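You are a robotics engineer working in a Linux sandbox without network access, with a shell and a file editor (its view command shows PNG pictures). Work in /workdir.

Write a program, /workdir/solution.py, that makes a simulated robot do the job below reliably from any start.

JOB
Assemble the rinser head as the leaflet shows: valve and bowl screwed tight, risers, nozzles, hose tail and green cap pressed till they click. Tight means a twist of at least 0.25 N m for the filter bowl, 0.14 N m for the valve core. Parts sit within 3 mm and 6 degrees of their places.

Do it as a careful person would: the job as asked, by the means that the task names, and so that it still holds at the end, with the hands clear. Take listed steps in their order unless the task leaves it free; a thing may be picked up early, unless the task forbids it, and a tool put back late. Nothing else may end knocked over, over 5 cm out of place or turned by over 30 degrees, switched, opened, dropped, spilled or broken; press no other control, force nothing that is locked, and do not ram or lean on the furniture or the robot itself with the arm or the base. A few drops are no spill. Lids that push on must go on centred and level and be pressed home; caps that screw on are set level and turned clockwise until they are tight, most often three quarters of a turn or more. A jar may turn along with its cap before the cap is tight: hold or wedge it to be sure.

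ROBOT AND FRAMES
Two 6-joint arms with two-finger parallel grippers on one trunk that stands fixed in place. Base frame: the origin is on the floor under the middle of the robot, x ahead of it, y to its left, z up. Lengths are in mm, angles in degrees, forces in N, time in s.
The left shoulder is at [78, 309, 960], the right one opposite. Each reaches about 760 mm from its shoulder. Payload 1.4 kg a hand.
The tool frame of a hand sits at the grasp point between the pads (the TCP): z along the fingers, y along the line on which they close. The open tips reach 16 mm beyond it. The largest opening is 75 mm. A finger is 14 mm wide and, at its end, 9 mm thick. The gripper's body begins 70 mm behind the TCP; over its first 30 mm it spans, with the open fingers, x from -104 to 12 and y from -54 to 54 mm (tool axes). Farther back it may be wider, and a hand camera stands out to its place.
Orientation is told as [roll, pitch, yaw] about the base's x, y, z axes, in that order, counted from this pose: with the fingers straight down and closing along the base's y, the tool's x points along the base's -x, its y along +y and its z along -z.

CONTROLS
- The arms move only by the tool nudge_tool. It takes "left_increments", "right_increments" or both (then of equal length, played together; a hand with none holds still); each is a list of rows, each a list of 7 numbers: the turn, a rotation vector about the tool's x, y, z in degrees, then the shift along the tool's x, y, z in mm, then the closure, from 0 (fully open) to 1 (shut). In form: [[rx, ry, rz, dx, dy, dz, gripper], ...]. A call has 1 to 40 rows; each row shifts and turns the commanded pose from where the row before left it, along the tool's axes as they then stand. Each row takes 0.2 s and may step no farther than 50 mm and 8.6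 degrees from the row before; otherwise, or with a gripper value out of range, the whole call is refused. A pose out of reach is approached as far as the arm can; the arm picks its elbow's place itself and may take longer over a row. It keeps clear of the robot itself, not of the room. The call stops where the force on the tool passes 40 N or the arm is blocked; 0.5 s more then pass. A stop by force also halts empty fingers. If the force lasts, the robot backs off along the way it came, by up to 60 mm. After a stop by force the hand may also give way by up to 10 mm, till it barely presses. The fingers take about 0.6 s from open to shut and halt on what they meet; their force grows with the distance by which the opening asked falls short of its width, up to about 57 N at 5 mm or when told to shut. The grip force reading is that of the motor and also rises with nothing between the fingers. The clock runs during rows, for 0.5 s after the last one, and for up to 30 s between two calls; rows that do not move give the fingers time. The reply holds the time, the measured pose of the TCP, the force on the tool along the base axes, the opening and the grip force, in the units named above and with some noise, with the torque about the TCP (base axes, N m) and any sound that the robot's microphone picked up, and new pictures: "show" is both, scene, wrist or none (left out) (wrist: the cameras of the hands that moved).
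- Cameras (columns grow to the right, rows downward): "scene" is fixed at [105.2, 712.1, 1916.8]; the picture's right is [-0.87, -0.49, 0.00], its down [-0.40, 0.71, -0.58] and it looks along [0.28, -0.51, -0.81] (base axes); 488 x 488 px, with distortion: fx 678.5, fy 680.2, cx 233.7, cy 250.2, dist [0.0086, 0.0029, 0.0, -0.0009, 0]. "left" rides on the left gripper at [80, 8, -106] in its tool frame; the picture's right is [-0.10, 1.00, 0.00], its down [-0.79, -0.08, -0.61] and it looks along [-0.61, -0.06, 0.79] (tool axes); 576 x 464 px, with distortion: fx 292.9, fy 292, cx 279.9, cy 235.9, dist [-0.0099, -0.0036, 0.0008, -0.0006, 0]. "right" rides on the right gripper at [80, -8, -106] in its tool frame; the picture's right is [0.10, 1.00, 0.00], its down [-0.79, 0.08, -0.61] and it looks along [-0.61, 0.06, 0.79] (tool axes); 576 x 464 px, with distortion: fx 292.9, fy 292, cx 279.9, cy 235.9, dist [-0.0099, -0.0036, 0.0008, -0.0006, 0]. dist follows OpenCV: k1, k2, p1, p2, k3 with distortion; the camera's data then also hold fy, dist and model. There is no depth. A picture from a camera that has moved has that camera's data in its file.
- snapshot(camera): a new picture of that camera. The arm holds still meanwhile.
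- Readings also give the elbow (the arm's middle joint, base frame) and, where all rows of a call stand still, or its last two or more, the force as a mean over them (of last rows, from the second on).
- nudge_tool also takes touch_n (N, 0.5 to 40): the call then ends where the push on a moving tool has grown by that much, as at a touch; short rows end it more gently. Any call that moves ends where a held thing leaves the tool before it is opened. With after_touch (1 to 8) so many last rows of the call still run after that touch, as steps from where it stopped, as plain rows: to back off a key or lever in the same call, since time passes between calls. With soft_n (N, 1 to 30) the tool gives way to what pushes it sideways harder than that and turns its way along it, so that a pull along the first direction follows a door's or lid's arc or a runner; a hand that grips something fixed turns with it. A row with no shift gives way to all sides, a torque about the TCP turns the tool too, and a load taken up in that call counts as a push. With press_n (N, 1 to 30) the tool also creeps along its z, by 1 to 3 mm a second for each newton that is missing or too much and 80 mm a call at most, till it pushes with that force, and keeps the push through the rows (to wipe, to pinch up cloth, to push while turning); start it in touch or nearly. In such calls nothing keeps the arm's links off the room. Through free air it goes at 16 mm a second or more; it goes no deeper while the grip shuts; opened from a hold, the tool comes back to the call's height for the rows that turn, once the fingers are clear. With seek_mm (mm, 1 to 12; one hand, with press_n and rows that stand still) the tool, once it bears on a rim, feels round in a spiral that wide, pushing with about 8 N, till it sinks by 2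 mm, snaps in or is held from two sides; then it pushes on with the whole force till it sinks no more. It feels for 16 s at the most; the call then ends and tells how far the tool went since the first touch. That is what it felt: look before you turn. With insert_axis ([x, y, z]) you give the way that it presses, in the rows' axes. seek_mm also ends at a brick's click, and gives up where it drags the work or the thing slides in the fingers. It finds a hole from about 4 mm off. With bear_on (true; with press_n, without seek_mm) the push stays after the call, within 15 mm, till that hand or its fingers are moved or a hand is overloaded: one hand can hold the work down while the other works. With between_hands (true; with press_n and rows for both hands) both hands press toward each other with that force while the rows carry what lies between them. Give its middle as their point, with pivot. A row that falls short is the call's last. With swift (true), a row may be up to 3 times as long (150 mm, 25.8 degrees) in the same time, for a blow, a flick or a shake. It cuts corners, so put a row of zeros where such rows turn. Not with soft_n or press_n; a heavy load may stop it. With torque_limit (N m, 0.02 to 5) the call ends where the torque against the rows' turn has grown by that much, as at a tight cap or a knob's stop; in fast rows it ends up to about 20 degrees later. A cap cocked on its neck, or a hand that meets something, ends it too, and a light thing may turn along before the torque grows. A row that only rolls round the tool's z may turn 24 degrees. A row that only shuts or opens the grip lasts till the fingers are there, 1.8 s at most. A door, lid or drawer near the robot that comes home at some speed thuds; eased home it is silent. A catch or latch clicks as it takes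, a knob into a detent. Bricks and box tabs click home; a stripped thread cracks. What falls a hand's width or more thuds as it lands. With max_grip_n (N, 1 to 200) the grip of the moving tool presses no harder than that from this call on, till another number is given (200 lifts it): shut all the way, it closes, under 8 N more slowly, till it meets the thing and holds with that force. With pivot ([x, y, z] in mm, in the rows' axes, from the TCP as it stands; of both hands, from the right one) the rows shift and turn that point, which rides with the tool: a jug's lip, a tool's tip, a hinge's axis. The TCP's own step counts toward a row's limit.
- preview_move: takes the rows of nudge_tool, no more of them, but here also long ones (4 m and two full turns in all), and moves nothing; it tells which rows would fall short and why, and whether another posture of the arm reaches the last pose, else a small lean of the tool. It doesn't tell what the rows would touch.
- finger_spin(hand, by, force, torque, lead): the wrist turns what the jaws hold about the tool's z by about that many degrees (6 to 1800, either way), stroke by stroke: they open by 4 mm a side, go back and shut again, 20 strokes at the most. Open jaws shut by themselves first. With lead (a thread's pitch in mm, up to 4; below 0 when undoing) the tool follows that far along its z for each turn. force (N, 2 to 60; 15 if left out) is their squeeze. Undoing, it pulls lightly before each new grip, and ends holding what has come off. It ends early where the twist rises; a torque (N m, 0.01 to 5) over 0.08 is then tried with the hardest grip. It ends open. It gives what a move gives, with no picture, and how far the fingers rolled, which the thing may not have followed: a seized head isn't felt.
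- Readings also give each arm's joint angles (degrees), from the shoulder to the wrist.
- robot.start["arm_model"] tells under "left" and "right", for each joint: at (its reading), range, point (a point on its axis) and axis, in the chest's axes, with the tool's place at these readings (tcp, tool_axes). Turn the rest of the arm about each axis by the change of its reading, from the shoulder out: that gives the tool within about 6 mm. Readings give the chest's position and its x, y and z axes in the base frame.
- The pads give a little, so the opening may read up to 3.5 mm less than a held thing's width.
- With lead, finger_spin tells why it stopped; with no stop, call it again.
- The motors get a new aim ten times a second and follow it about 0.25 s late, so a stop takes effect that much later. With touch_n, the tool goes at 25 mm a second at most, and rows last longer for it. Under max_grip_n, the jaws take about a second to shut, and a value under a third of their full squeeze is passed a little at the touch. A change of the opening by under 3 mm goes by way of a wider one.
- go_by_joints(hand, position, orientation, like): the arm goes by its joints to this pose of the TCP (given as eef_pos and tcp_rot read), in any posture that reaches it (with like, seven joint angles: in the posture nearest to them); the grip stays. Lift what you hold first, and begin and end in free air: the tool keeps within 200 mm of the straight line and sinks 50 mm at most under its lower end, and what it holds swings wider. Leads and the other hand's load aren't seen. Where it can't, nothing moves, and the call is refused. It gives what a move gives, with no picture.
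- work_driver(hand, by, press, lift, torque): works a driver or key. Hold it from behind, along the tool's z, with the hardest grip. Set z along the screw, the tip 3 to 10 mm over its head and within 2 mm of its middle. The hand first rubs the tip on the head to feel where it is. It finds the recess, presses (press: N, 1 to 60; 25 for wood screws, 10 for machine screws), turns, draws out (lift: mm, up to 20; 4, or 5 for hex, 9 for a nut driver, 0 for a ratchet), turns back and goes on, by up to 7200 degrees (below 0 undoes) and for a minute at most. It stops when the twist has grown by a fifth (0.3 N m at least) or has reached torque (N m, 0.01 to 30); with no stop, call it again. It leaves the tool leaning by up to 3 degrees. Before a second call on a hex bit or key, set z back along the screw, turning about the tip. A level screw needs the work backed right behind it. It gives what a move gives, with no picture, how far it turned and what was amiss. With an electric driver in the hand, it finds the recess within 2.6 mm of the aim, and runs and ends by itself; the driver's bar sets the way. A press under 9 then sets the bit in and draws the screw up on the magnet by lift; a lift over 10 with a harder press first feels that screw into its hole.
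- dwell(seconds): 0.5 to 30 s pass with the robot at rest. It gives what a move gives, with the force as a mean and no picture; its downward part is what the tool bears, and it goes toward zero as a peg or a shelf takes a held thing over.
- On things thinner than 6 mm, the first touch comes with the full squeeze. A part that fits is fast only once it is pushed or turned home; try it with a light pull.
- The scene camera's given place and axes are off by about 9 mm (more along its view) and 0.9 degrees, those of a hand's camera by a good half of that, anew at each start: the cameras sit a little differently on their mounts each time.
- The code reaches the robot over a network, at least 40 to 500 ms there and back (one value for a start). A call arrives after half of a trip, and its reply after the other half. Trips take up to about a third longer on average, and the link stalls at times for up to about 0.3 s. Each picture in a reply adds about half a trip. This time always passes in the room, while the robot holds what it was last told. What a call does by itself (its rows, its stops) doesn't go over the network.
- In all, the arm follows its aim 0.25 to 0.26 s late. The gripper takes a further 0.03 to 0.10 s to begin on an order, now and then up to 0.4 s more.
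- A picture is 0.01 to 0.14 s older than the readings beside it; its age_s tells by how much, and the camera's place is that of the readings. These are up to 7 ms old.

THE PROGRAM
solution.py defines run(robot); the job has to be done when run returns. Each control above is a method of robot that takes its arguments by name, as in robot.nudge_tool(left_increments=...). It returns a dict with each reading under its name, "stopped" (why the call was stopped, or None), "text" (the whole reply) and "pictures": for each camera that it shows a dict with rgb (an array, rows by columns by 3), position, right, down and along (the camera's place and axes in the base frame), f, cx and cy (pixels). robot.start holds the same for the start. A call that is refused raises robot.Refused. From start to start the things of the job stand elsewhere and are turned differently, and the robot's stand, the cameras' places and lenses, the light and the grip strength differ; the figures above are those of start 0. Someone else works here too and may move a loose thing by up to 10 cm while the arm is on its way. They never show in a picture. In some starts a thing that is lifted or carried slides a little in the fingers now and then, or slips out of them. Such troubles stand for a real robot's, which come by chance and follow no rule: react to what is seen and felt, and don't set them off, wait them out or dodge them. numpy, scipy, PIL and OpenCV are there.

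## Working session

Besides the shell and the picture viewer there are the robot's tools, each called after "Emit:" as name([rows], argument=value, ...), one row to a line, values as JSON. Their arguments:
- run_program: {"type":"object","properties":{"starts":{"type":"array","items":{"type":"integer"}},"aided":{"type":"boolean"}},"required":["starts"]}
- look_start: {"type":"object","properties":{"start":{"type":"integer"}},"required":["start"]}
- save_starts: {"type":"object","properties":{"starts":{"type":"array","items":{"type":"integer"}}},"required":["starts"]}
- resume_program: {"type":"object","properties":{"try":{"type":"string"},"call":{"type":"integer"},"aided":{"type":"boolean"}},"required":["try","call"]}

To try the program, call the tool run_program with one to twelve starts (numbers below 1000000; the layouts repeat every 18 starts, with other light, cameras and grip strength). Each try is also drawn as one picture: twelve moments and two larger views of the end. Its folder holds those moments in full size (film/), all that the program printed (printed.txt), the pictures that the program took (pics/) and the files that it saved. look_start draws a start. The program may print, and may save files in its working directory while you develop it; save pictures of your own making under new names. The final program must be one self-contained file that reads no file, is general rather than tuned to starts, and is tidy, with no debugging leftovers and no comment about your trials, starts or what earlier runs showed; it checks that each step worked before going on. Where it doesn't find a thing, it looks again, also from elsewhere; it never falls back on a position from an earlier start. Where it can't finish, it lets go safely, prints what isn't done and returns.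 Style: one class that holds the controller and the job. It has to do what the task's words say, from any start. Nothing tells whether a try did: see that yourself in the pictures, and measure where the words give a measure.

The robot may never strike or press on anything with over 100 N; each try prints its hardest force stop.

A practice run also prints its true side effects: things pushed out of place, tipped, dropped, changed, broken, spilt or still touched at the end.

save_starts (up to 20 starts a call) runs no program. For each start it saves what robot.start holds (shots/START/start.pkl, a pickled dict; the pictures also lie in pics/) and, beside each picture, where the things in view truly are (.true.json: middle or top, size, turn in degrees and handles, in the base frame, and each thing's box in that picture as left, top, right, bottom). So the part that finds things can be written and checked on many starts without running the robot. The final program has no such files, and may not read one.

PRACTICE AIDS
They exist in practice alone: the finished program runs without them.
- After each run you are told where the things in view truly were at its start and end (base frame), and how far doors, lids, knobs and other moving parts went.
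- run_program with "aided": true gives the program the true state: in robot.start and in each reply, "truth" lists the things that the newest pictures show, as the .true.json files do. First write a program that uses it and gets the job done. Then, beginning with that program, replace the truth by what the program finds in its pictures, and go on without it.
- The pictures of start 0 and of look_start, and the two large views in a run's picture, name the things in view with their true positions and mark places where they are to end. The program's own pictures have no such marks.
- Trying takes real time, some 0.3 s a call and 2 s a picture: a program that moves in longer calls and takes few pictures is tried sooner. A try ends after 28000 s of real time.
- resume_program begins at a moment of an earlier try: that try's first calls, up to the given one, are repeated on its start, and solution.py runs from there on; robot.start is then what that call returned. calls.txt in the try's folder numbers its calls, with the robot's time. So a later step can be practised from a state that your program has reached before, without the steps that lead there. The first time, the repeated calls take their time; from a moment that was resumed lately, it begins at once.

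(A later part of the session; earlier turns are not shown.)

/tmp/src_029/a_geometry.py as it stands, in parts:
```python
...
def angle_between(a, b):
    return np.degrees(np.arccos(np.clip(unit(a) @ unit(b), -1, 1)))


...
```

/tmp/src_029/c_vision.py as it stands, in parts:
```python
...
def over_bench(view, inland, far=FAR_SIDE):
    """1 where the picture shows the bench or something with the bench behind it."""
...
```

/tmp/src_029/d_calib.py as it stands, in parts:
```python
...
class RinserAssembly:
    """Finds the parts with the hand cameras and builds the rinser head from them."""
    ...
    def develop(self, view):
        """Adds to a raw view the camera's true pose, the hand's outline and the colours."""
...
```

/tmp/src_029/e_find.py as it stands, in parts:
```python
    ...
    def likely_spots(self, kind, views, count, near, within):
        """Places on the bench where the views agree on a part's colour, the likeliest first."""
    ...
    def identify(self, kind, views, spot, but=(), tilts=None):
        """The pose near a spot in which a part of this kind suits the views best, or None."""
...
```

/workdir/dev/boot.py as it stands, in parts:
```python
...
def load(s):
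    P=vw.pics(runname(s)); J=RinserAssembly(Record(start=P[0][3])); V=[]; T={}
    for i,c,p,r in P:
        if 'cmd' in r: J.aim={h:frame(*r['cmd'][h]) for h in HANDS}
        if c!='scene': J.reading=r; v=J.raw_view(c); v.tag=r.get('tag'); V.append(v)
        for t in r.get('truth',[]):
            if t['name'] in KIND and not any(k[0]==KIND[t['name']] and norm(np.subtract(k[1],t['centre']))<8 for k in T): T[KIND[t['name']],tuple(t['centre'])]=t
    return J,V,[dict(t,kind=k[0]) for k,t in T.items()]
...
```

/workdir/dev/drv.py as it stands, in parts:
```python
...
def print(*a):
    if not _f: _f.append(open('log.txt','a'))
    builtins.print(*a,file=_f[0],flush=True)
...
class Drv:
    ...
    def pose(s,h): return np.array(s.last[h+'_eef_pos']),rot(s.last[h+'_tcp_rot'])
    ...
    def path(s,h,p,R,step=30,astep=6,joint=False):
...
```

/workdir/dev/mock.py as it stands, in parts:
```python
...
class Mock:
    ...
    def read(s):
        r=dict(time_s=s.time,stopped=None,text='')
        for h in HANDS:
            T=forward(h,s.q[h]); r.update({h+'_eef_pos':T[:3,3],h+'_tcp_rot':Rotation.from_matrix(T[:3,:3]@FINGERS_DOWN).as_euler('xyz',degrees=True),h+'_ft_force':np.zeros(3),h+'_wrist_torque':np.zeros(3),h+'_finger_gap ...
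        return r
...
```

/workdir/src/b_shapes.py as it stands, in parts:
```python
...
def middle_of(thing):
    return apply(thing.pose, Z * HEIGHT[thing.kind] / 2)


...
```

```bash
cd /workdir; export OMP_NUM_THREADS=1 OPENBLAS_NUM_THREADS=1; cat dev/fnd.py; cat src/c_vision.py | sed -n 1,400p
```

```text
exec(open('/workdir/dev/boot.py').read())
def cache(s):
    J,V,T=pickle.load(open(f'/workdir/cache/{s}.pkl','rb'))
    for v in V:
        e=v.eye; J.develop(v); v.eye=e; v.bench=over_bench(v,J.inland)
    return J,V,T
def tcentre(p):
    P=apply(p.pose,CORNERS[p.kind]); return (P.min(0)+P.max(0))/2
def report(J,T):
    out=''; sc=[]; err=[]
    for t in T:
        if t['kind'] in LANDMARKS: continue
        c=[p for p in J.parts if p.kind==t['kind'] and norm(middle_of(p)-t['centre'])<12]
        if not c: out+=f" MISS {t['kind']} {t['centre']} {t['tilt']};"; continue
        p=c[0]; p.ok=1; e=middle_of(p)-t['centre']; tilt=angle_between(p.pose[:3,2],Z); d=abs(tilt-t['tilt']); sc.append((round(float(p.score),2),p.kind)); err.append(norm(e))
        if p.kind in('riser','cartridge'): d=min(d,abs(180-tilt-t['tilt']))
        if norm(e)>3.5 or d>4: out+=f" {p.kind} e={e.round(1)} tilt {tilt:.0f}/{t['tilt']} sc {p.score:.2f};"
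    for p in J.parts:
        if not hasattr(p,'ok'): out+=f" FALSE {p.kind} {middle_of(p).round()} {p.score:.2f};"
    return f"med {np.median(err):.1f} low {sorted(sc)[:2]}"+out
def one(s):
    J,V,T=cache(s); t=time.time(); S=[v for v in V if v.tag=='survey']; extra=[]
    for k,n in PARTS.items():
        f=J.search(k,S,n); J.parts+=f[:n]; extra+=[(k,middle_of(p).round().tolist(),round(float(p.score),2)) for p in f[n:]]
    print(s,f'{time.time()-t:.0f}s',report(J,T),extra or '',flush=True)
if __name__=='__main__': pmap(one,[int(a) for a in sys.argv[1:]] or range(18))
# ---------------------------------------------------------------- pictures

def project(view, points):
    """Pixels of points given in the camera's frame."""
    depth = np.maximum(points[..., 2], 1.0)
    x, y = points[..., 0] / depth, points[..., 1] / depth
    k1, k2, p1, p2, k3 = view.dist
    r2 = np.minimum(x * x + y * y, 3.0)
    scale = 1 + r2 * (k1 + r2 * (k2 + r2 * k3))
    u = x * scale + 2 * p1 * x * y + p2 * (r2 + 2 * x * x)
    v = y * scale + 2 * p2 * x * y + p1 * (r2 + 2 * y * y)
    return np.stack([u, v], -1) * view.focal + view.centre


def pixels_of(view, points):
    return project(view, apply(inv(view.eye), points))


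def sample(image, pixels, how=cv2.INTER_LINEAR):
    """The image's values at an array of pixels; zero outside it."""
    flat = np.clip(pixels.reshape(-1, 2), -9, 9999).astype(np.float32)
    grid = np.resize(flat, (len(flat) // 1024 + 1, min(len(flat) + 1, 1024), 2))
    values = cv2.remap(image, grid, None, how).reshape(-1, *image.shape[2:])
    return values[:len(flat)].reshape(pixels.shape[:-1] + image.shape[2:]).astype(np.float32)


def is_clear(view, pixels):
    return sample(view.clear, pixels, cv2.INTER_NEAREST) > 0


def share_of(view, colour, pixels):
    return sample(view.colours[colour], pixels) / 255


def clear_of_gripper(view, mount, margin=7):
    """1 where the picture shows the room, 0 where it shows the hand."""
    mask = np.zeros(view.rgb.shape[:2], np.uint8)
    mask[3:-3, 3:-3] = 1
    for side in (1, -1):
        corners = (np.vstack([FINGER_OUTER, FINGER_INNER[::-1]]) + Y * view.gap / 2) * [1, side, 1]
        polygon = np.round(project(view, apply(inv(mount), corners))).astype(np.int32)
        cv2.fillPoly(mask, [polygon], 0)
        cv2.polylines(mask, [polygon], True, 0, 2 * margin)
    mask[int(project(view, apply(inv(mount), FINGER_OUTER[2]))[1]):] = 0
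    return mask


def inland_at(inland, points):
    """How far points lie inside the table's edge, from the map of that."""
    return sample(inland, (points[..., :2] - BENCH[0] + 40) / 4)


def over_bench(view, inland, far=FAR_SIDE):
    """1 where the picture shows the bench or something with the bench behind it."""
    rows, columns = np.mgrid[:view.rgb.shape[0], :view.rgb.shape[1]].astype(np.float32)
    rays = np.dstack([(columns - view.centre[0]) / view.focal[0], (rows - view.centre[1]) / view.focal[1],
                      np.ones_like(rows)]) @ view.eye[:3, :3].T
    hits = view.eye[:2, 3] + rays[..., :2] * (view.eye[2, 3] - TABLE) / np.maximum(-rays[..., 2:], 1e-3)
    inside = ((hits > BENCH[0]) & (hits < (far, BENCH[1, 1]))).all(-1)
    return view.clear * (inside if inland is None else inside & (inland_at(inland, hits) > 0)).astype(np.uint8)


def cloth_colour(view):
    """Log colour of the table cloth, which tells the picture's exposure and cast; None if too little shows."""
    xs, ys = np.arange(BENCH[0, 0], FAR_SIDE, 6.0), np.arange(*BENCH[:, 1], 6.0)
    pixels = pixels_of(view, np.stack(np.meshgrid(xs, ys, TABLE), -1).reshape(-1, 3))
    logs = np.log(sample(view.rgb, pixels[is_clear(view, pixels)]) + 4)
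    if len(logs) < 60:
        return None
    logs = logs[logs[:, 1] < logs[:, [0, 2]].mean(1)]
    if len(logs) < 30:
        return None
    centre = np.median(logs[logs.sum(1) <= np.median(logs.sum(1))], 0)
    for _ in range(4):
        weight = np.exp(-((logs - centre) ** 2).sum(1) / 0.2)
        centre = weight @ logs / weight.sum()
    return centre


def colour_features(rgb, cloth):
    red, green, blue = np.moveaxis(np.log(rgb + np.float32(4)) - cloth, -1, 0)
    return np.stack([red - green, blue - green, (red + green + blue) / 3], -1).astype(np.float32)


LOOKS_LIKE = {("white", "steel"): 0.35, ("steel", "white"): 0.3, ("glass", "black"): 0.7, ("black", "glass"): 0.45,
              ("blue", "navy"): 0.8, ("brass", "brown"): 0.4, ("yellow", "brass"): 0.4}


def colour_shares(rgb, cloth):
    """For each named colour, a picture of how likely each pixel shows it, from 0 to 255."""
    features = colour_features(rgb, cloth)
    likelihood = np.zeros((len(COLOUR),) + rgb.shape[:2], np.float32)
    for name, weight, mean, (a, b, c, d, e, f) in PALETTE:
        whiten = np.float32([[a, b, c], [0, d, e], [0, 0, f]])
        apart = cv2.transform(features, np.c_[whiten, -whiten @ mean].astype(np.float32))
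        likelihood[COLOUR[name]] += weight * a * d * f / (1 + cv2.transform(apart * apart, np.ones((1, 3))) / 9) ** 6
    shares = likelihood / (likelihood.sum(0) + 1e-3)
    for (name, other), part in LOOKS_LIKE.items():
        shares[COLOUR[name]] += part * likelihood[COLOUR[other]] / (likelihood.sum(0) + 1e-3)
    shares[COLOUR["white"], rgb.min(-1) > 225] = 1
    return (255 * np.minimum(shares, 1)).astype(np.uint8)


def normals_of(view, pose, points, tangents):
    """Pixels of edge points on a body at that pose in the camera's frame, and the edges' normals there."""
    pixels = project(view, apply(pose, points))
    along = unit(project(view, apply(pose, points + 0.05 * tangents)) - pixels)
    return pixels, along[:, ::-1] * [-1, 1]


def strongest(response, offsets, reach):
    """Offset and height of the best peak in each row, with a liking for near ones."""
    index = np.clip((response / (1 + (offsets / reach) ** 2 / 2)).argmax(1), 1, len(offsets) - 2)
    before, peak, after = (response[np.arange(len(index)), index + k] for k in (-1, 0, 1))
    fraction = np.clip(0.5 * (before - after) / np.minimum(before - 2 * peak + after, -1e-6), -1, 1)
    offset = offsets[index] + fraction * (offsets[1] - offsets[0])
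    return offset, peak * (np.abs(offset) < reach)


def contrast_edges(view, pixels, normals, reach):
    """How far along each normal the picture's sharpest step lies, and a weight from 0 to 1."""
    offsets = np.arange(-reach - 1.5, reach + 1.6, 0.5)
    lines = pixels[:, None] + offsets[:, None] * normals[:, None]
    aside = 0.8 * normals[:, None, ::-1] * [-1, 1]
    colours = sum(sample(view.rgb, lines + k * aside, cv2.INTER_CUBIC) for k in (-1, 0, 1)) / 3
    offset, step = strongest(norm(colours[:, 2:] - colours[:, :-2], axis=-1), offsets[1:-1], reach)
    return offset, np.clip((step - 4) / (0.1 * colours.mean((1, 2)) + 6), 0, 1)


def colour_edges(view, pixels, outward, colours, reach):
    """How far along each normal the expected colour ends, and a weight from 0 to 1."""
    offsets = np.arange(-reach - 4, reach + 4.1)
    share = np.zeros((len(pixels), len(offsets)))
    for colour in np.unique(colours):
        mine = colours == colour
        share[mine] = share_of(view, colour, pixels[mine, None] + offsets[:, None] * outward[mine, None])
    total = np.cumsum(share, 1)
    step = (total[:, 2:-4] - total[:, :-6] + share[:, :-6] - total[:, 6:] + total[:, 3:-3]) / 3
    offset, step = strongest(step, offsets[3:-3], reach)
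    return offset, np.clip(2 * step - 0.4, 0, 1)


def fit_shape(shape, views, pose_of, doubt, reaches, screens=()):
    """Fits a shape to the edges in the views.

    pose_of(x) is its pose for the parameters x, whose doubt is a covariance or a list of spreads. Each reach,
    in pixels, is one round of looking for edges. Screens are other things that may hide it. Where there are
    several views, each may slip a little. The result holds the pose, the parameters with their information
    matrix, and how many edge points were looked for and how many matched.
    """
    count = len(doubt)
    prior = np.eye(count + 2 * len(views)) * (0.5 if len(views) > 1 else 1e4)
    prior[:count, :count] = inv(doubt if np.ndim(doubt) == 2 else np.diag(np.square(doubt)))
    x, information, matched, sought = np.zeros(len(prior)), prior, 0, 0
    for reach in reaches:
        pose, moves = slopes_of(lambda change: pose_of(x[:count] + change).ravel(), count)
        pose, rows = pose.reshape(4, 4), []
        for index, view in enumerate(views):
            to_camera, slip = inv(view.eye), slice(count + 2 * index, count + 2 * index + 2)
            points, tangents, inward, colours = outline(shape, apply(inv(pose), view.eye[:3, 3]))
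            pixels, normals = normals_of(view, to_camera @ pose, points, tangents)
            keep = is_clear(view, pixels) & ~screened(screens, apply(pose, points), view)
            if keep.sum() < 4:
                continue
            points, inward, colours, pixels, normals = (a[keep] for a in (points, inward, colours, pixels, normals))
            inside = project(view, apply(to_camera @ pose, points + 0.05 * inward)) - pixels
            normals = normals * np.where((inside * normals).sum(1) > 0, -1, 1)[:, None]
            if reach > 3:
                offset, weight = colour_edges(view, pixels + x[slip], normals, colours, reach)
            else:
                offset, weight = contrast_edges(view, pixels + x[slip], normals, reach)
            slopes = np.zeros((len(points), len(x)))
            for k in range(count):
                moved = project(view, apply(to_camera @ (pose + 0.01 * moves[:, k].reshape(4, 4)), points))
                slopes[:, k] = ((moved - pixels) * normals).sum(1) / 0.01
            slopes[:, slip] = normals
            rows.append((slopes, offset, weight))
        if not rows:
            break
        slopes, offsets, weights = map(np.concatenate, zip(*rows))
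        change = np.zeros(len(x))
        for scale in (reach, reach / 2, reach / 3, reach / 4, reach / 4):
            trust = weights / (1 + ((slopes @ change - offsets) / scale) ** 2) / max(reach / 2, 0.8) ** 2
            information = slopes.T @ (slopes * trust[:, None]) + prior
            change = np.linalg.solve(information, slopes.T @ (trust * offsets) - prior @ x)
        x = x + change
        matched, sought = (weights * (np.abs(slopes @ change - offsets) < 0.8)).sum(), len(offsets)
    return Record(pose=pose_of(x[:count]), x=x[:count], doubt=inv(information)[:count, :count],
                  matched=matched, sought=sought, quality=matched / max(sought, 10))


def screened(things, points, view):
    """Which of the points one of the things hides from the view."""
    hidden, eye = np.zeros(len(points), bool), view.eye[:3, 3]
    rays = unit(eye - points)
    for thing in things:
        offset = middle_of(thing) - points
        along = np.maximum((offset * rays).sum(1), 0)
        near = ~hidden & (norm(offset - along[:, None] * rays, axis=1) < SIZE[thing.kind])
        if near.any():
            local = inv(thing.pose)
            steps = np.maximum(along[near, None] + np.arange(-SIZE[thing.kind], SIZE[thing.kind], 4), 2)
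            probes = apply(local, points[near, None] + rays[near, None] * steps[..., None])
            hidden[near] = distance_to(SHAPES[thing.kind], probes).min(1) < 0.5
    return hidden


def colour_match(kind, poses, views, screens=()):
    """How well the views' colours suit a part at each of the poses, which differ in their place only.

    Returns the net area that matches, in square mm a view, and the area that shows.
    """
    skin, net, area = SKIN[kind], np.zeros(len(poses)), 0.0
    pose = poses[len(poses) // 2]
    for view in views:
        eye = apply(inv(pose), view.eye[:3, 3])
        facing = (skin.normals * unit(eye - skin.points)).sum(1)
        shown = np.flatnonzero(facing > 0)
        shown = shown[~hidden_by(SHAPES[kind], skin.points[shown], eye, (2, 6, 12, 22))]
        shown = shown[~screened(screens, apply(pose, skin.points[shown]), view)]
        pixels = pixels_of(view, skin.points[shown] @ pose[:3, :3].T + poses[:, None, :3, 3])
        share = np.zeros(pixels.shape[:2])
        for colour in np.unique(skin.colours[shown]):
            mine = skin.colours[shown] == colour
            share[:, mine] = share_of(view, colour, pixels[:, mine])
        weight = sample(view.bench, pixels, cv2.INTER_NEAREST) * facing[shown]
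        net += ((np.minimum(1.4 * share, 1) - 0.45) * weight).sum(1) / 0.55 / len(views)
        area += weight[len(poses) // 2].sum() / len(views)
    return net, area


def edge_field(rgb):
    """At each pixel, the edge's normal at twice its angle, with a length from 0 to 1 by the edge's strength."""
    smooth = cv2.GaussianBlur(np.sqrt(rgb, dtype=np.float32), (0, 0), 0.8)
    across, down = cv2.Sobel(smooth, cv2.CV_32F, 1, 0), cv2.Sobel(smooth, cv2.CV_32F, 0, 1)
    field = np.dstack([(across ** 2 - down ** 2).sum(-1), (2 * across * down).sum(-1)])
    return cv2.GaussianBlur(field / (norm(field, axis=-1, keepdims=True) + 12), (0, 0), 0.7).astype(np.float16)


def edge_match(kind, poses, views, screens=()):
    """How well the views' edges suit a part at each of the poses, which differ in their place only; 1 at best."""
    pose, total, count = poses[len(poses) // 2], np.zeros(len(poses)), 20
    for view in views:
        points, tangents = outline(SHAPES[kind], apply(inv(pose), view.eye[:3, 3]))[:2]
        shown = ~screened(screens, apply(pose, points), view)
        across, down = normals_of(view, inv(view.eye) @ pose, points[shown], tangents[shown])[1].T
        pixels = pixels_of(view, points[shown] @ pose[:3, :3].T + poses[:, None, :3, 3])
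        field, clear = sample(view.edges.astype(np.float32), pixels), is_clear(view, pixels)
        total += ((field[..., 0] * (across ** 2 - down ** 2) + field[..., 1] * 2 * across * down) * clear).sum(1)
        count += clear.sum(1)
    return total / count


def match_map(kind, rows, views, screens=()):
    """How well edges and colours suit a part at each pose in some rows of poses, each row turned in one way."""
    def match(poses):
        net, area = colour_match(kind, poses, views, screens)
        return edge_match(kind, poses, views, screens) + (0.12 if kind in SHINY else 0.5) * net / (area + 15)

    return np.array([match(poses) for poses in rows])


def rated(kind, fit, views, screens=()):
    """Adds to a part's fit a score from its edges and colours, which is 2 at best."""
    net, area = colour_match(kind, fit.pose[None], views, screens)
    colour = net[0] / (area + 15) - 2 * colour_spill(kind, fit.pose, views)
    fit.net, fit.score = net[0], fit.quality + (max(colour, fit.quality - 0.7) if kind in SHINY else colour)
    return fit


def whole(view):
    """The view with all of its clear part counted as bench."""
    return Record(**{**vars(view), "bench": view.clear})


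def silhouette(kind, pose, view, corner, size, zoom=4):
    """How much of each pixel in a window of the view a part covers."""
    mask = np.zeros((size * zoom,) * 2, np.uint8)
    for solid in (s for s in SHAPES[kind] if s.half[2] > 0):
        pixels = (pixels_of(view, apply(pose, hull_of(solid))) - corner + 0.5) * zoom - 0.5
        cv2.fillConvexPoly(mask, cv2.convexHull(np.round(np.clip(pixels, -2e3, 4e3) * 8).astype(np.int32)), 255, shift=3)
    return cv2.resize(mask, (size, size), interpolation=cv2.INTER_AREA) / 255


def colour_spill(kind, pose, views):
    """How much of a narrow band round a part's outline shows the part's colour, from 0 to 1."""
    spilt, band = 0.0, 1.0
    for view in views:
        middle = apply(pose, Z * HEIGHT[kind] / 2)
        scale = view.focal[0] / max(apply(inv(view.eye), middle)[2], 60)
        half = int(1.4 * scale * (SIZE[kind] + 6))
        corner = np.round(pixels_of(view, middle)) - half
        outside = silhouette(kind, pose, view, corner, 2 * half) < 0.2
        near = outside & (cv2.distanceTransform(outside.astype(np.uint8), cv2.DIST_L2, 3) < 1 + 3 * scale)
        pixels = corner + np.argwhere(near)[:, ::-1]
        weight = sample(view.bench, pixels, cv2.INTER_NEAREST)
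        spilt, band = spilt + weight @ share_of(view, COLOUR[KEY_COLOUR[kind]], pixels), band + weight.sum()
    return spilt / band


def jet_shown(pose, views):
    """Whether a nozzle's dark hole shows where it should: up to 0.7 if it does, down to -0.3 if not."""
    total = 0.0
    for view in views:
        top = pose @ shift(z=HEIGHT["nozzle"])
        hole = pixels_of(view, apply(top, np.vstack([ring(8) * radius for radius in (0, 0.7, 1.4)])))
        if angle_between(view.eye[:3, 3] - top[:3, 3], top[:3, 2]) < 65 and is_clear(view, hole).all():
            face = np.median(sample(view.rgb, pixels_of(view, apply(top, 3.2 * ring(12))))[:, :2].sum(1))
            darkness = 1 - sample(view.rgb, hole)[:, :2].sum(1).min() / max(face, 1)
            total += np.clip(darkness * norm(view.eye[:3, 3] - top[:3, 3]) / 65, 0, 1) - 0.3
    return total / len(views)


def fit_mount(views, mount):
    """Where the camera truly sits on the hand, from the edges of the fingers; with its information matrix."""
    gradients = []
    for view in views:
        smooth = cv2.GaussianBlur(np.sqrt(view.rgb, dtype=np.float32).mean(-1), (0, 0), 1.2)
        gradients.append(np.dstack([cv2.Sobel(smooth, cv2.CV_32F, 1, 0), cv2.Sobel(smooth, cv2.CV_32F, 0, 1)]))
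    first = views[0]
    points, tangents = finger_edges(np.mean([view.gap for view in views]))
    normals = normals_of(first, inv(mount), points, tangents)[1]
    best = np.zeros(3)
    for step, count in ((1.5, 8), (0.5, 3)):
        tries = best + step * np.array(list(itertools.product(range(-count, count + 1), repeat=3)))
        pixels = project(first, apply(inv(mount), points) - tries[:, None])
        score = sum(np.minimum(np.abs((sample(g, pixels) * normals).sum(-1)), 1.5).sum(1) for g in gradients)
        best = tries[score.argmax()]
    x, spread = np.r_[best, 0, 0, 0], np.array([4, 4, 4, 0.3, 0.3, 0.3])
    for reach in (3, 2, 2, 1.5):
        pixels = project(first, apply(inv(mount @ twist(x)), points))
        offsets, weights = np.stack([contrast_edges(view, pixels, normals, reach) for view in views], 1)
        edges = pixels + offsets[..., None] * normals
        weights = np.sqrt(weights * (pixels[:, 1] < 330) / len(views))

        def misses(values):
            miss = ((project(first, apply(inv(mount @ twist(values)), points)) - edges) * normals).sum(-1)
            return np.r_[(weights * miss / np.hypot(0.5, miss * 2 / reach)).ravel(), values / spread]

        fit = least_squares(misses, x)
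        x = fit.x
    return x, fit.jac.T @ fit.jac


def plan_view(view, colour, height, cell):
    """A colour's share, and where the view tells it, laid out on a level plane over the bench."""
    xs, ys = (np.arange(low - 40, high + 40, cell) for low, high in BENCH.T)
    grid = np.stack(np.meshgrid(xs, ys, height), -1)[:, :, 0]
    pixels = pixels_of(view, grid)
    clear = is_clear(view, pixels)
    return grid, share_of(view, COLOUR[colour], pixels) * clear, clear


def search_flat(kind, view, near=None, cell=4.0):
    """The level poses of a large flat thing that suit the view best, near a given pose or anywhere."""
    shape = SHAPES[kind]
    top = shape[0].middle[2] + shape[0].half[2]
    planes = {}
    for colour in {solid.colour for solid in shape}:
        grid, share, clear = plan_view(view, colour, TABLE + top, cell)
        planes[colour] = (share - 0.5 * clear if colour == shape[0].colour else share).astype(np.float32)
    half = int(norm(shape[0].half[:2]) / cell) + 3
    span = np.arange(-half, half + 1) * cell
    patch = np.stack(np.meshgrid(span, span, 0.0), -1)[:, :, 0]
    yaws = np.arange(0, 360, 4) if near is None else heading(near[:, 0]) + np.arange(-9, 10, 3)
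    allowed = True if near is None else norm(grid[..., :2] - near[:2, 3], axis=-1) < 50
    best, found = 0.2 if near is not None else 0.4, []
    for yaw in yaws:
        local, score = apply(turn(-Z * yaw), patch), 0
        for colour, plane in planes.items():
            if colour == shape[0].colour:
                kernel = (np.abs(local[..., :2]) < shape[0].half[:2]).all(-1)
            else:
                kernel = sum(3 * np.exp(-norm(local[..., :2] - s.middle[:2], axis=-1) ** 2 / 500)
                             for s in shape if s.colour == colour)
            score = score + cv2.filter2D(plane, -1, kernel.astype(np.float32), borderType=cv2.BORDER_CONSTANT)
        score = score * allowed / (2 * shape[0].half[0] * shape[0].half[1] / cell ** 2)
        if score.max() > best:
            best, found = score.max(), [planar(*grid.reshape(-1, 3)[score.argmax(), :2], TABLE, yaw)]
    return found if near is not None else found + [pose @ turn(Z * 180) for pose in found]


def marks_shown(kind, view, pose):
    """How many of a landmark's ports or holes lie in the clear part of the view."""
    return is_clear(view, pixels_of(view, apply(pose, [solid.middle for solid in SHAPES[kind][1:]]))).sum()
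```

View /workdir/runs/032_start27/film.png

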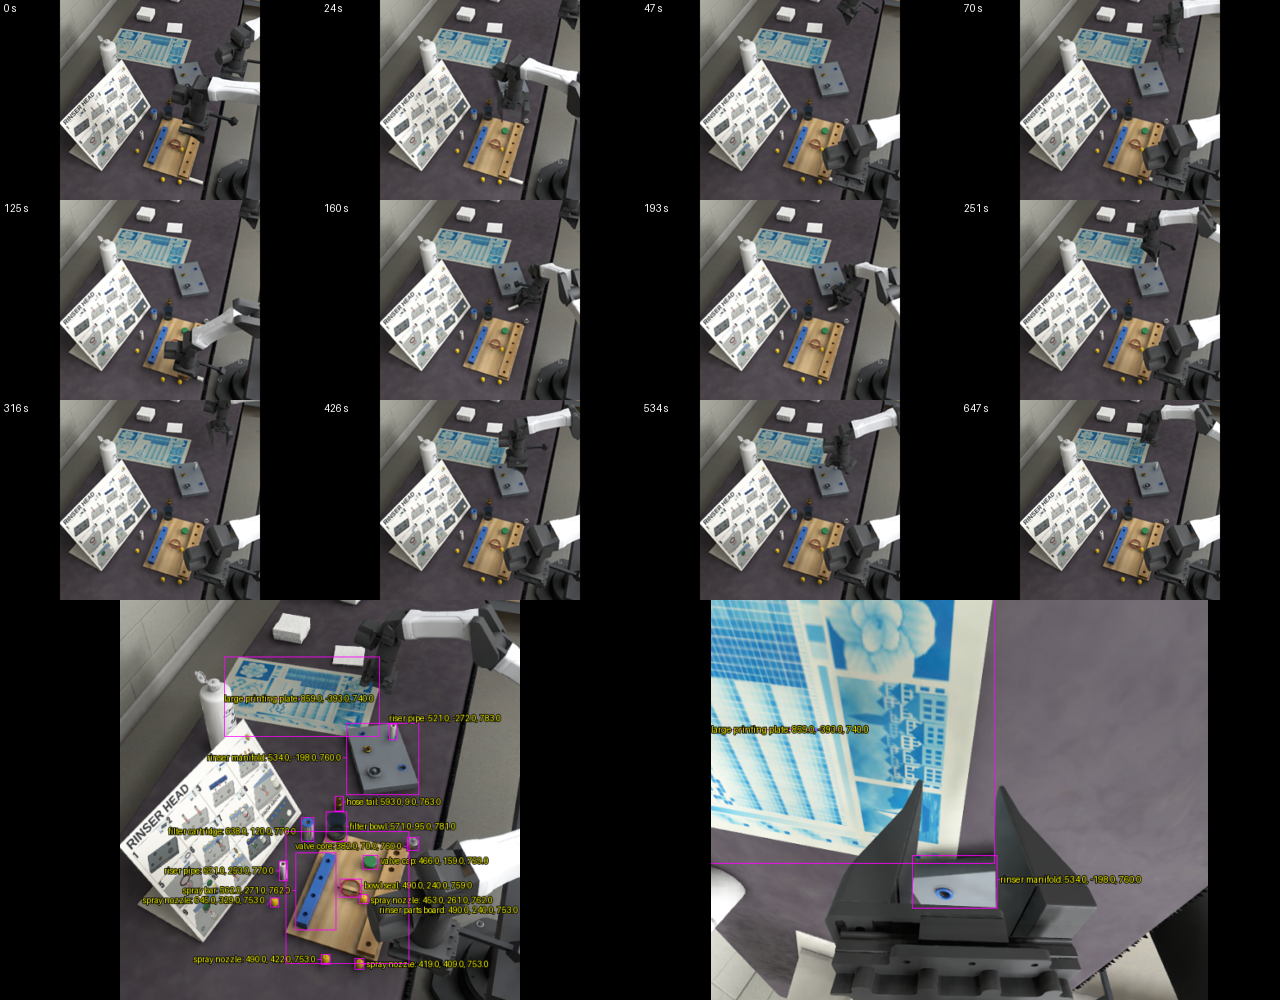

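```bash
cd /workdir; export OMP_NUM_THREADS=1 OPENBLAS_NUM_THREADS=1; ls cache/ck | grep 032_start27; cat src/b_shapes.py | sed -n 1,110p; cat dev/plantest.py
```

```text
032_start27_160_5902.npy
032_start27_160_5902.pkl
032_start27_49_5902.npy
032_start27_49_5902.pkl
# ---------------------------------------------------------------- the shapes of things

TABLE = 740.0
BENCH = np.array([[300.0, -480.0], [750.0, 520.0]])  # the stretch that the arms reach, as far as it is table
FAR_SIDE = 700.0  # the leaflet's stand may begin here


def block(colour, size, at):
    """A box whose underside has its middle at the given point."""
    half = np.array(size) / 2
    return Record(colour=colour, half=half, middle=at + half * Z, radii=None)


def drum(colour, low, high, radii, bore=0.0, at=(0.0, 0.0)):
    """An upright cylinder or cone, with a bore; with no height it is only a mark on a face."""
    radii = np.ones(2) * radii
    half = np.array([radii.max(), radii.max(), (high - low) / 2])
    return Record(colour=colour, half=half, middle=np.r_[at, (low + high) / 2], radii=radii, bore=bore, round=False)


def hoop(colour, radius, cord):
    """A level ring of round cord."""
    return Record(**{**vars(drum(colour, 0, 2 * cord, radius + cord, radius - cord)), "round": True})


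DECK = 24.6  # height of the manifold's top face
RACK_TOP = TABLE + 25.6
RISER_PORTS = ((-60.0, 46.0), (60.0, 46.0))
HOSE_PORT, VALVE_BOSS, NECK = (-90.0, -35.0), (-22.0, -35.0), (68.0, -35.0)
BAR_HOLES = (-75.0, -25.0, 25.0, 75.0)

SHAPES = {
    "manifold": [block("grey", (239.3, 149.5, 20.6), (0, 0, DECK - 20.6)),
                 *(drum("blue", DECK, DECK + 1.8, 12.4, 8.2, port) for port in RISER_PORTS),
                 drum("blue", DECK, DECK + 1.8, 10.35, 6.1, HOSE_PORT),
                 drum("brass", DECK, DECK + 6.3, 11.25, 7.4, VALVE_BOSS),
                 drum("grey", DECK, DECK + 11, 18.35, 15.7, NECK), drum("grey", DECK, DECK + 14.4, 5.45, 0, NECK)],
    "board": [block("wood", (299.5, 209.6, 9), (0, 0, 0)), block("wood", (290, 39.8, 16.6), (0, -78, 9)),
              block("wood", (9.5, 56, 7.5), (0, 0, 9)),
              *(drum("brown", 25.6, 25.6, r, 0, (50 * k - 125, -78)) for k, r in enumerate([5.7] * 4 + [6.6, 7.6]))],
    "bar": [block("blue", (195.4, 25.4, 25.4), (0, 0, 0.3)), *(drum("navy", 26, 26, 5.35, 0, (x, 0)) for x in BAR_HOLES)],
    "riser": [drum("white", 0, 60, 8, 4.7)],
    "nozzle": [drum("yellow", 0, 8.2, 4.85), drum("yellow", 8.2, 18, 9.1), drum("yellow", 18, 25, (9.1, 5)),
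               drum("black", 25, 25, 1.05)],
    "seal": [hoop("red", 21.7, 2.1)],
    "cartridge": [drum("blue", 0, 2.2, 14.8, 6.05), drum("white", 2.2, 57.8, 14.6), drum("blue", 57.8, 60, 14.8, 6.05)],
    "bowl": [drum("black", 0, 12, 24.9, 20), drum("glass", 12, 61.3, 23.7), drum("glass", 61.3, 64, (23.7, 21.2))],
    "core": [drum("steel", 0, 15, 6.85), drum("steel", 15, 28.9, 12.1), drum("steel", 28.9, 38.6, 4),
             drum("steel", 38.6, 40, (4, 3))],
    "cap": [drum("green", 0, 10, 8.6), drum("green", 10, 18, 17.3), drum("green", 18, 21, (17.3, 15))],
    "tail": [drum("brass", 0, 14, 5.9), drum("brass", 14, 26.6, 9.9), drum("brass", 26.6, 46, 5.7, 2.9)],
}
LANDMARKS = ("manifold", "board")
PARTS = {"bar": 1, "seal": 1, "cap": 1, "nozzle": 4, "cartridge": 1, "riser": 2, "bowl": 1, "tail": 1, "core": 1}
KEY_COLOUR = {"bar": "blue", "seal": "red", "cap": "green", "nozzle": "yellow", "cartridge": "white", "riser": "white",
              "bowl": "glass", "tail": "brass", "core": "steel"}
TILTS = {"bar": (0,), "seal": (0, 90), "cap": (0, 49, 180), "nozzle": (0, 90, 122, 180), "cartridge": (0, 90),
         "riser": (0, 90), "bowl": (0, 90, 180), "tail": (0, 90), "core": (0, 71, 90, 126)}  # how each can rest
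PROPPED = {**dict.fromkeys(PARTS, (20, 45, 70, 110, 135, 160)), "bar": (-8, 8), "seal": (12, 25, 40, 60),
           "riser": (25, 55, 75), "cartridge": (25, 55, 75)}  # and how it may lean on something
BOTH_WAYS_UP = ("riser", "cartridge", "seal")
SHINY = ("core", "tail", "bowl")  # these take on the colours round them, so their edges count for more
LEAST_SCORE = {"core": 0.45, "bowl": 0.55, "tail": 0.7}  # these show their colour less plainly than the others
HEIGHT = {kind: max(s.middle[2] + s.half[2] for s in shape) for kind, shape in SHAPES.items()}
RADIUS = {kind: max(s.half[1] for s in shape) for kind, shape in SHAPES.items()}
SIZE = {kind: norm([max(s.half[0] for s in shape), RADIUS[kind] * (shape[0].radii is None), HEIGHT[kind] / 2]) + 1
        for kind, shape in SHAPES.items()}


def middle_of(thing):
    return apply(thing.pose, Z * HEIGHT[thing.kind] / 2)


def distance_to(shape, points):
    """Signed distance from points, given in the shape's own frame, to its surface."""
    nearest = np.full(points.shape[:-1], np.inf)
    for solid in shape:
        local = points - solid.middle
        if solid.radii is None:
            over = np.abs(local) - solid.half
        elif solid.half[2] > 0:
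            out = np.hypot(local[..., 0], local[..., 1])
            wall = out - np.interp(local[..., 2], [-solid.half[2], solid.half[2]], solid.radii)
            if solid.bore:
                wall = np.maximum(wall, solid.bore - out)
            over = np.stack([wall, np.abs(local[..., 2]) - solid.half[2]], -1)
            if solid.round:
                over = norm(over + solid.half[2], axis=-1, keepdims=True) - solid.half[2]
        else:
            continue
        nearest = np.minimum(nearest, norm(np.maximum(over, 0), axis=-1) + np.minimum(over.max(-1), 0))
    return nearest


def edges_of(solid, eye):
    """Yields runs of points on the edges of a solid as seen from the eye, their tangents, and the ways into it."""
    def line(a, b):
        count = int(np.clip(norm(b - a) / 2.5, 2, 24))
        points = a + (b - a) * (np.arange(count)[:, None] + 0.5) / count
        return points, np.tile(unit(b - a), (count, 1)), solid.middle - points

    if solid.radii is None:
        for axis, a, b in itertools.product(range(3), (-1, 1), (-1, 1)):
            if solid.half[axis] > 6:
                yield line(*[solid.middle + solid.half * np.roll([end, a, b], axis) for end in (-1, 1)])
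        return
    if solid.round:
        cord, tangents = solid.middle + ring(40) * (solid.bore + solid.half[2]), np.cross(Z, ring(40))
        for aside in np.multiply.outer((-1, 1), unit(np.cross(tangents, eye - cord))):
            yield cord + solid.half[2] * aside, tangents, -aside
exec(open('/workdir/dev/boot.py').read())
def truth_pose(t):
    k=t['kind']
    if t['tilt']<1: return upright(t)
    R=turn(Z*t['yaw'])@turn(Y*t['tilt']); return frame(t['centre'])@R@shift(z=-HEIGHT[k]/2)
def seats(M): return [(t.kind,M@frame(t.place+Z*t.slack)) for t in LEAFLET]
def desc(T): return f"{round(np.degrees(np.arccos(-T[2,2]*.999999))*np.sign(T[2,0]))}"+(f"/{np.degrees(np.arcsin(abs(T[2,1]))):.0f}" if abs(T[2,1])>.05 else '')
def one(s):
    J,V,T=pickle.load(open(f'/workdir/cache/{s}.pkl','rb')); t0=time.time(); out=''; J.fix=dict.fromkeys(HANDS,np.eye(4)); J.spoilt={h:[] for h in HANDS}
    J.parts=[Record(kind=t['kind'],pose=truth_pose(t),seat=None) for t in T if t['kind'] in PARTS]
    for p in J.parts:
        if abs(p.pose[2,2]-1)>1e-4: p.pose=J.rested(p.kind,p.pose)
    for st in LEAFLET:
        out+=f' {st.kind[:1] if st.kind in ("riser","nozzle") else st.kind[:3]}:'
        for n in range(10):
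            try: m=J.next_move(st)
            except Setback: out+='FAIL'; m=Record(part=[p for p in J.loose() if p.kind==st.kind][0]); break
            out+=(f'({m.part.kind})' if m.part.kind!=st.kind else '' if any(g is m.grasp for g in GRASPS[st.kind]) else '(any)')+f"{m.hand[0].upper()}{desc(m.pick)}"+(f">{desc(m.place@m.grasp.pose)}" if abs((m.place@m.grasp.pose-m.pick)[2,2])>.02 else '')+('^' if m.place[2,3]>TABLE+20 and not m.final else '')+(f'[{m.cost:.0f}]' if m.cost>40 else '')+('' if m.final else ','); m.part.pose=m.place
            if m.final: break
        m.part.pose=J.landmarks['manifold'].pose@frame(st.place); m.part.seat=st.place
    print(s,f'{time.time()-t0:.0f}s',out,flush=True)
if __name__=='__main__': pmap(one,[int(a) for a in sys.argv[1:]] or range(18))
```

```bash
cd /workdir; export OMP_NUM_THREADS=1 OPENBLAS_NUM_THREADS=1; nproc; free -g; ls -laS cache/ck/*.pkl | awk '$5>1000000{print $9}' | xargs -n1 basename | sort | tr '\n' ' '; grep -h FOUND runs/032*/log.txt runs/031*/log.txt runs/030*/log.txt 2>/dev/null | head -40
```

```text
1
               total        used        free      shared  buff/cache   available
Mem:               3           0           3           0           0           3
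Swap:              0           0           0
017_start0_18_5774.pkl 017_start13_18_5778.pkl 017_start16_18_5781.pkl 017_start3_18_5757.pkl 017_start4_18_5797.pkl 017_start8_18_5789.pkl 019_start13_32_6551.pkl 019_start16_32_6545.pkl 019_start3_32_6539.pkl 019_start8_32_6534.pkl 026_start0_49_2905.pkl 026_start13_49_2921.pkl 026_start16_49_2881.pkl 026_start3_49_2897.pkl 026_start4_49_2889.pkl 026_start6_49_2918.pkl 026_start8_49_2864.pkl 026_start9_49_2886.pkl 027_start0_49_4051.pkl 027_start13_49_4023.pkl 027_start16_49_4039.pkl 027_start3_49_4063.pkl 027_start4_49_4027.pkl 027_start5_49_4031.pkl 027_start8_49_4006.pkl 027_start9_49_4055.pkl 029_start10_49_4594.pkl 029_start11_49_4626.pkl 029_start12_49_4650.pkl 029_start14_49_4634.pkl 029_start15_49_4610.pkl 029_start17_49_4607.pkl 029_start1_49_4564.pkl 029_start2_49_4583.pkl 029_start5_50_4586.pkl 029_start6_49_4642.pkl 029_start7_49_4618.pkl 029_start9_49_4578.pkl 032_start18_49_5837.pkl 032_start19_49_5855.pkl 032_start20_49_5831.pkl 032_start21_49_5813.pkl 032_start22_49_5834.pkl 032_start23_49_5898.pkl 032_start24_49_5870.pkl 032_start25_49_5860.pkl 032_start26_49_5878.pkl 032_start27_49_5902.pkl 032_start28_49_5866.pkl 032_start29_49_5886.pkl FOUND 13 []
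FOUND 13 [('bar', 4), ('nozzle', 90)]
FOUND 13 [('riser', 90), ('core', 71)]
FOUND 13 []
FOUND 13 []
FOUND 13 [('nozzle', 90), ('bowl', 8)]
FOUND 13 [('nozzle', 90)]
FOUND 13 [('riser', 90), ('bowl', 90), ('core', 5)]
FOUND 12 []
FOUND 13 [('riser', 90), ('riser', 90)]
FOUND 13 [('bar', 5), ('nozzle', 180), ('cartridge', 90), ('bowl', 90)]
FOUND 13 [('nozzle', 122)]
```

```bash
cd /workdir; export OMP_NUM_THREADS=1 OPENBLAS_NUM_THREADS=1; cat > dev/srv.py <<'E'
exec(open('/workdir/dev/boot.py').read())
class Dev(RinserAssembly): pass
def survey_ck(name):
    f=sorted(glob.glob(f'/workdir/cache/ck/{name.replace("_","_start")}_[45]?_*.pkl'))[0]; d,extra,n=pickle.load(open(f,'rb'))
    J=RinserAssembly.__new__(RinserAssembly); J.__dict__.update(d); J.found=J.parts; J.parts=[]; V=extra['views']
    for v in V:
        e=v.eye; J.develop(v); v.eye=e; v.bench=over_bench(v,J.inland)
    T=pickle.load(open(f'/workdir/cache/{int(name.split("_")[1])%18}.pkl','rb'))[2]
    return J,V,T
ALL=sorted({os.path.basename(f).replace('start','').rsplit('_',2)[0] for f in glob.glob('/workdir/cache/ck/0[2-9][0-9]_start*_[45][09]_*.pkl') if os.path.getsize(f)>1e6})
def cands(J,V,T,kind):
    for spot in J.likely_spots(kind,V,PARTS[kind]+8,None,np.inf):
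        f=J.identify(kind,V,spot)
        if f:
            m=middle_of(f); ok=any(t['kind']==kind and norm(m-t['centre'])<12 for t in T)
            print('  ',kind,spot[:2],m.round(),'tilt %.0f'%angle_between(f.pose[:3,2],Z),'sc %.2f net %.0f'%(f.score,f.net),'TRUE' if ok else '')
if __name__=='__main__':
    J,V,T=survey_ck(sys.argv[1])
    for k,n in PARTS.items():
        if k in sys.argv[2:]: cands(J,V,T,k); print([(t['centre'],t['tilt']) for t in T if t['kind']==k])
        J.parts+=[p for p in J.found if p.kind==k]
E
python3 dev/srv.py 032_27 riser; python3 dev/srv.py 032_26 cartridge;  python3 dev/srv.py 029_9 riser
```

```text
   riser [ 608. -372.] [ 613. -360.  749.] tilt 90 sc 0.60 net 831 
   riser [348. 380.] [354. 379. 747.] tilt 90 sc 1.64 net 714 TRUE
   riser [680.  72.] [690.  85. 748.] tilt 90 sc 1.44 net 379 
   riser [ 616. -472.] [ 619. -457.  748.] tilt 90 sc 0.62 net 644 
   riser [652. 256.] [651. 255. 769.] tilt 0 sc 1.50 net 553 TRUE
   riser [ 684. -264.] [ 686. -273.  748.] tilt 90 sc 0.27 net 244 
   riser [616. 124.] [626. 120. 770.] tilt 0 sc 0.09 net 256 
   riser [696. 144.] [699. 142. 749.] tilt 90 sc 0.51 net 70 
   riser [ 640. -288.] [ 627. -300.  748.] tilt 90 sc -0.02 net 294 
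[([355.0, 379.0, 748.0], 90), ([651.0, 253.0, 770.0], 0)]
   cartridge [ 604. -456.] [ 615. -464.  752.] tilt 98 sc 0.13 net 809 
   cartridge [ 608. -472.] [ 615. -463.  754.] tilt 90 sc 0.43 net 787 
   cartridge [632. -24.] [639. -18. 771.] tilt 0 sc 0.21 net 73 
   cartridge [ 672. -440.] [ 679. -446.  770.] tilt 0 sc -0.11 net 174 
   cartridge [368. 224.] [372. 227. 768.] tilt 0 sc 0.83 net 449 TRUE
[([371.0, 228.0, 770.0], 0)]
   riser [352. 380.] [354. 380. 747.] tilt 90 sc 1.59 net 807 TRUE
   riser [ 608. -376.] [ 613. -377.  748.] tilt 90 sc 0.59 net 769 
   riser [ 604. -336.] [ 611. -339.  748.] tilt 90 sc 0.81 net 825 
   riser [688.  72.] [690.  86. 748.] tilt 90 sc 1.03 net 386 
   riser [652. 256.] [652. 254. 769.] tilt 0 sc 1.47 net 588 TRUE
   riser [ 612. -472.] [ 618. -460.  748.] tilt 90 sc 0.80 net 606 
   riser [ 688. -264.] [ 686. -259.  747.] tilt 90 sc 0.65 net 169 
   riser [616. 124.] [625. 121. 771.] tilt 0 sc -0.02 net 260 
   riser [668. 120.] [672. 108. 748.] tilt 90 sc -0.64 net -22 
[([355.0, 379.0, 748.0], 90), ([651.0, 253.0, 770.0], 0)]
```

```bash
cd /workdir; export OMP_NUM_THREADS=1 OPENBLAS_NUM_THREADS=1; ls runs/032_start19/my | grep jpg | tail -16; cat dev/pv.py; ls runs/032_start{19,20,23,28}/my | grep "nobear.*jpg"
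```

```text
0880_fitted_bowl.jpg
1007_nobear.jpg
1016_look_core.jpg
1028_held_core.jpg
1031_held_core.jpg
1055_look_core.jpg
1063_held_core.jpg
1066_held_core.jpg
1069_held_core.jpg
1083_fitted_core.jpg
1202_fitted_riser.jpg
1205_fitted_riser.jpg
1208_fitted_riser.jpg
1220_fitted_riser.jpg
1223_fitted_riser.jpg
1226_fitted_riser.jpg
import cv2,numpy as np,sys,glob
fs=[]
for a in sys.argv[1:]:
    if ':' in a:
        r,ns=a.split(':'); r=r.replace('_','_start')
        for n in ns.split(','): fs+=sorted(glob.glob(f'/workdir/runs/{r}/my/{int(n):04d}_*.jpg'))[:1]
    else: fs.append(a)
ims=[cv2.resize(cv2.imread(f),(576,464),interpolation=cv2.INTER_AREA) for f in fs]
k=min(3,len(ims)); ims+=[np.zeros_like(ims[0])]*(-len(ims)%k)
cv2.imwrite('/workdir/v/a.png',np.vstack([np.hstack(ims[i:i+k]) for i in range(0,len(ims),k)]))
1007_nobear.jpg
0878_nobear.jpg
1000_nobear.jpg
1070_nobear.jpg
1197_nobear.jpg
```

```bash
cd /workdir; export OMP_NUM_THREADS=1 OPENBLAS_NUM_THREADS=1; ls runs/032_start*/my/*nobear.jpg; python3 dev/pv.py 032_19:1202,1205,1208 runs/032_start*/my/*nobear.jpg
```

```text
runs/032_start19/my/1007_nobear.jpg
runs/032_start20/my/0878_nobear.jpg
runs/032_start20/my/1000_nobear.jpg
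runs/032_start23/my/1070_nobear.jpg
runs/032_start28/my/1197_nobear.jpg
```

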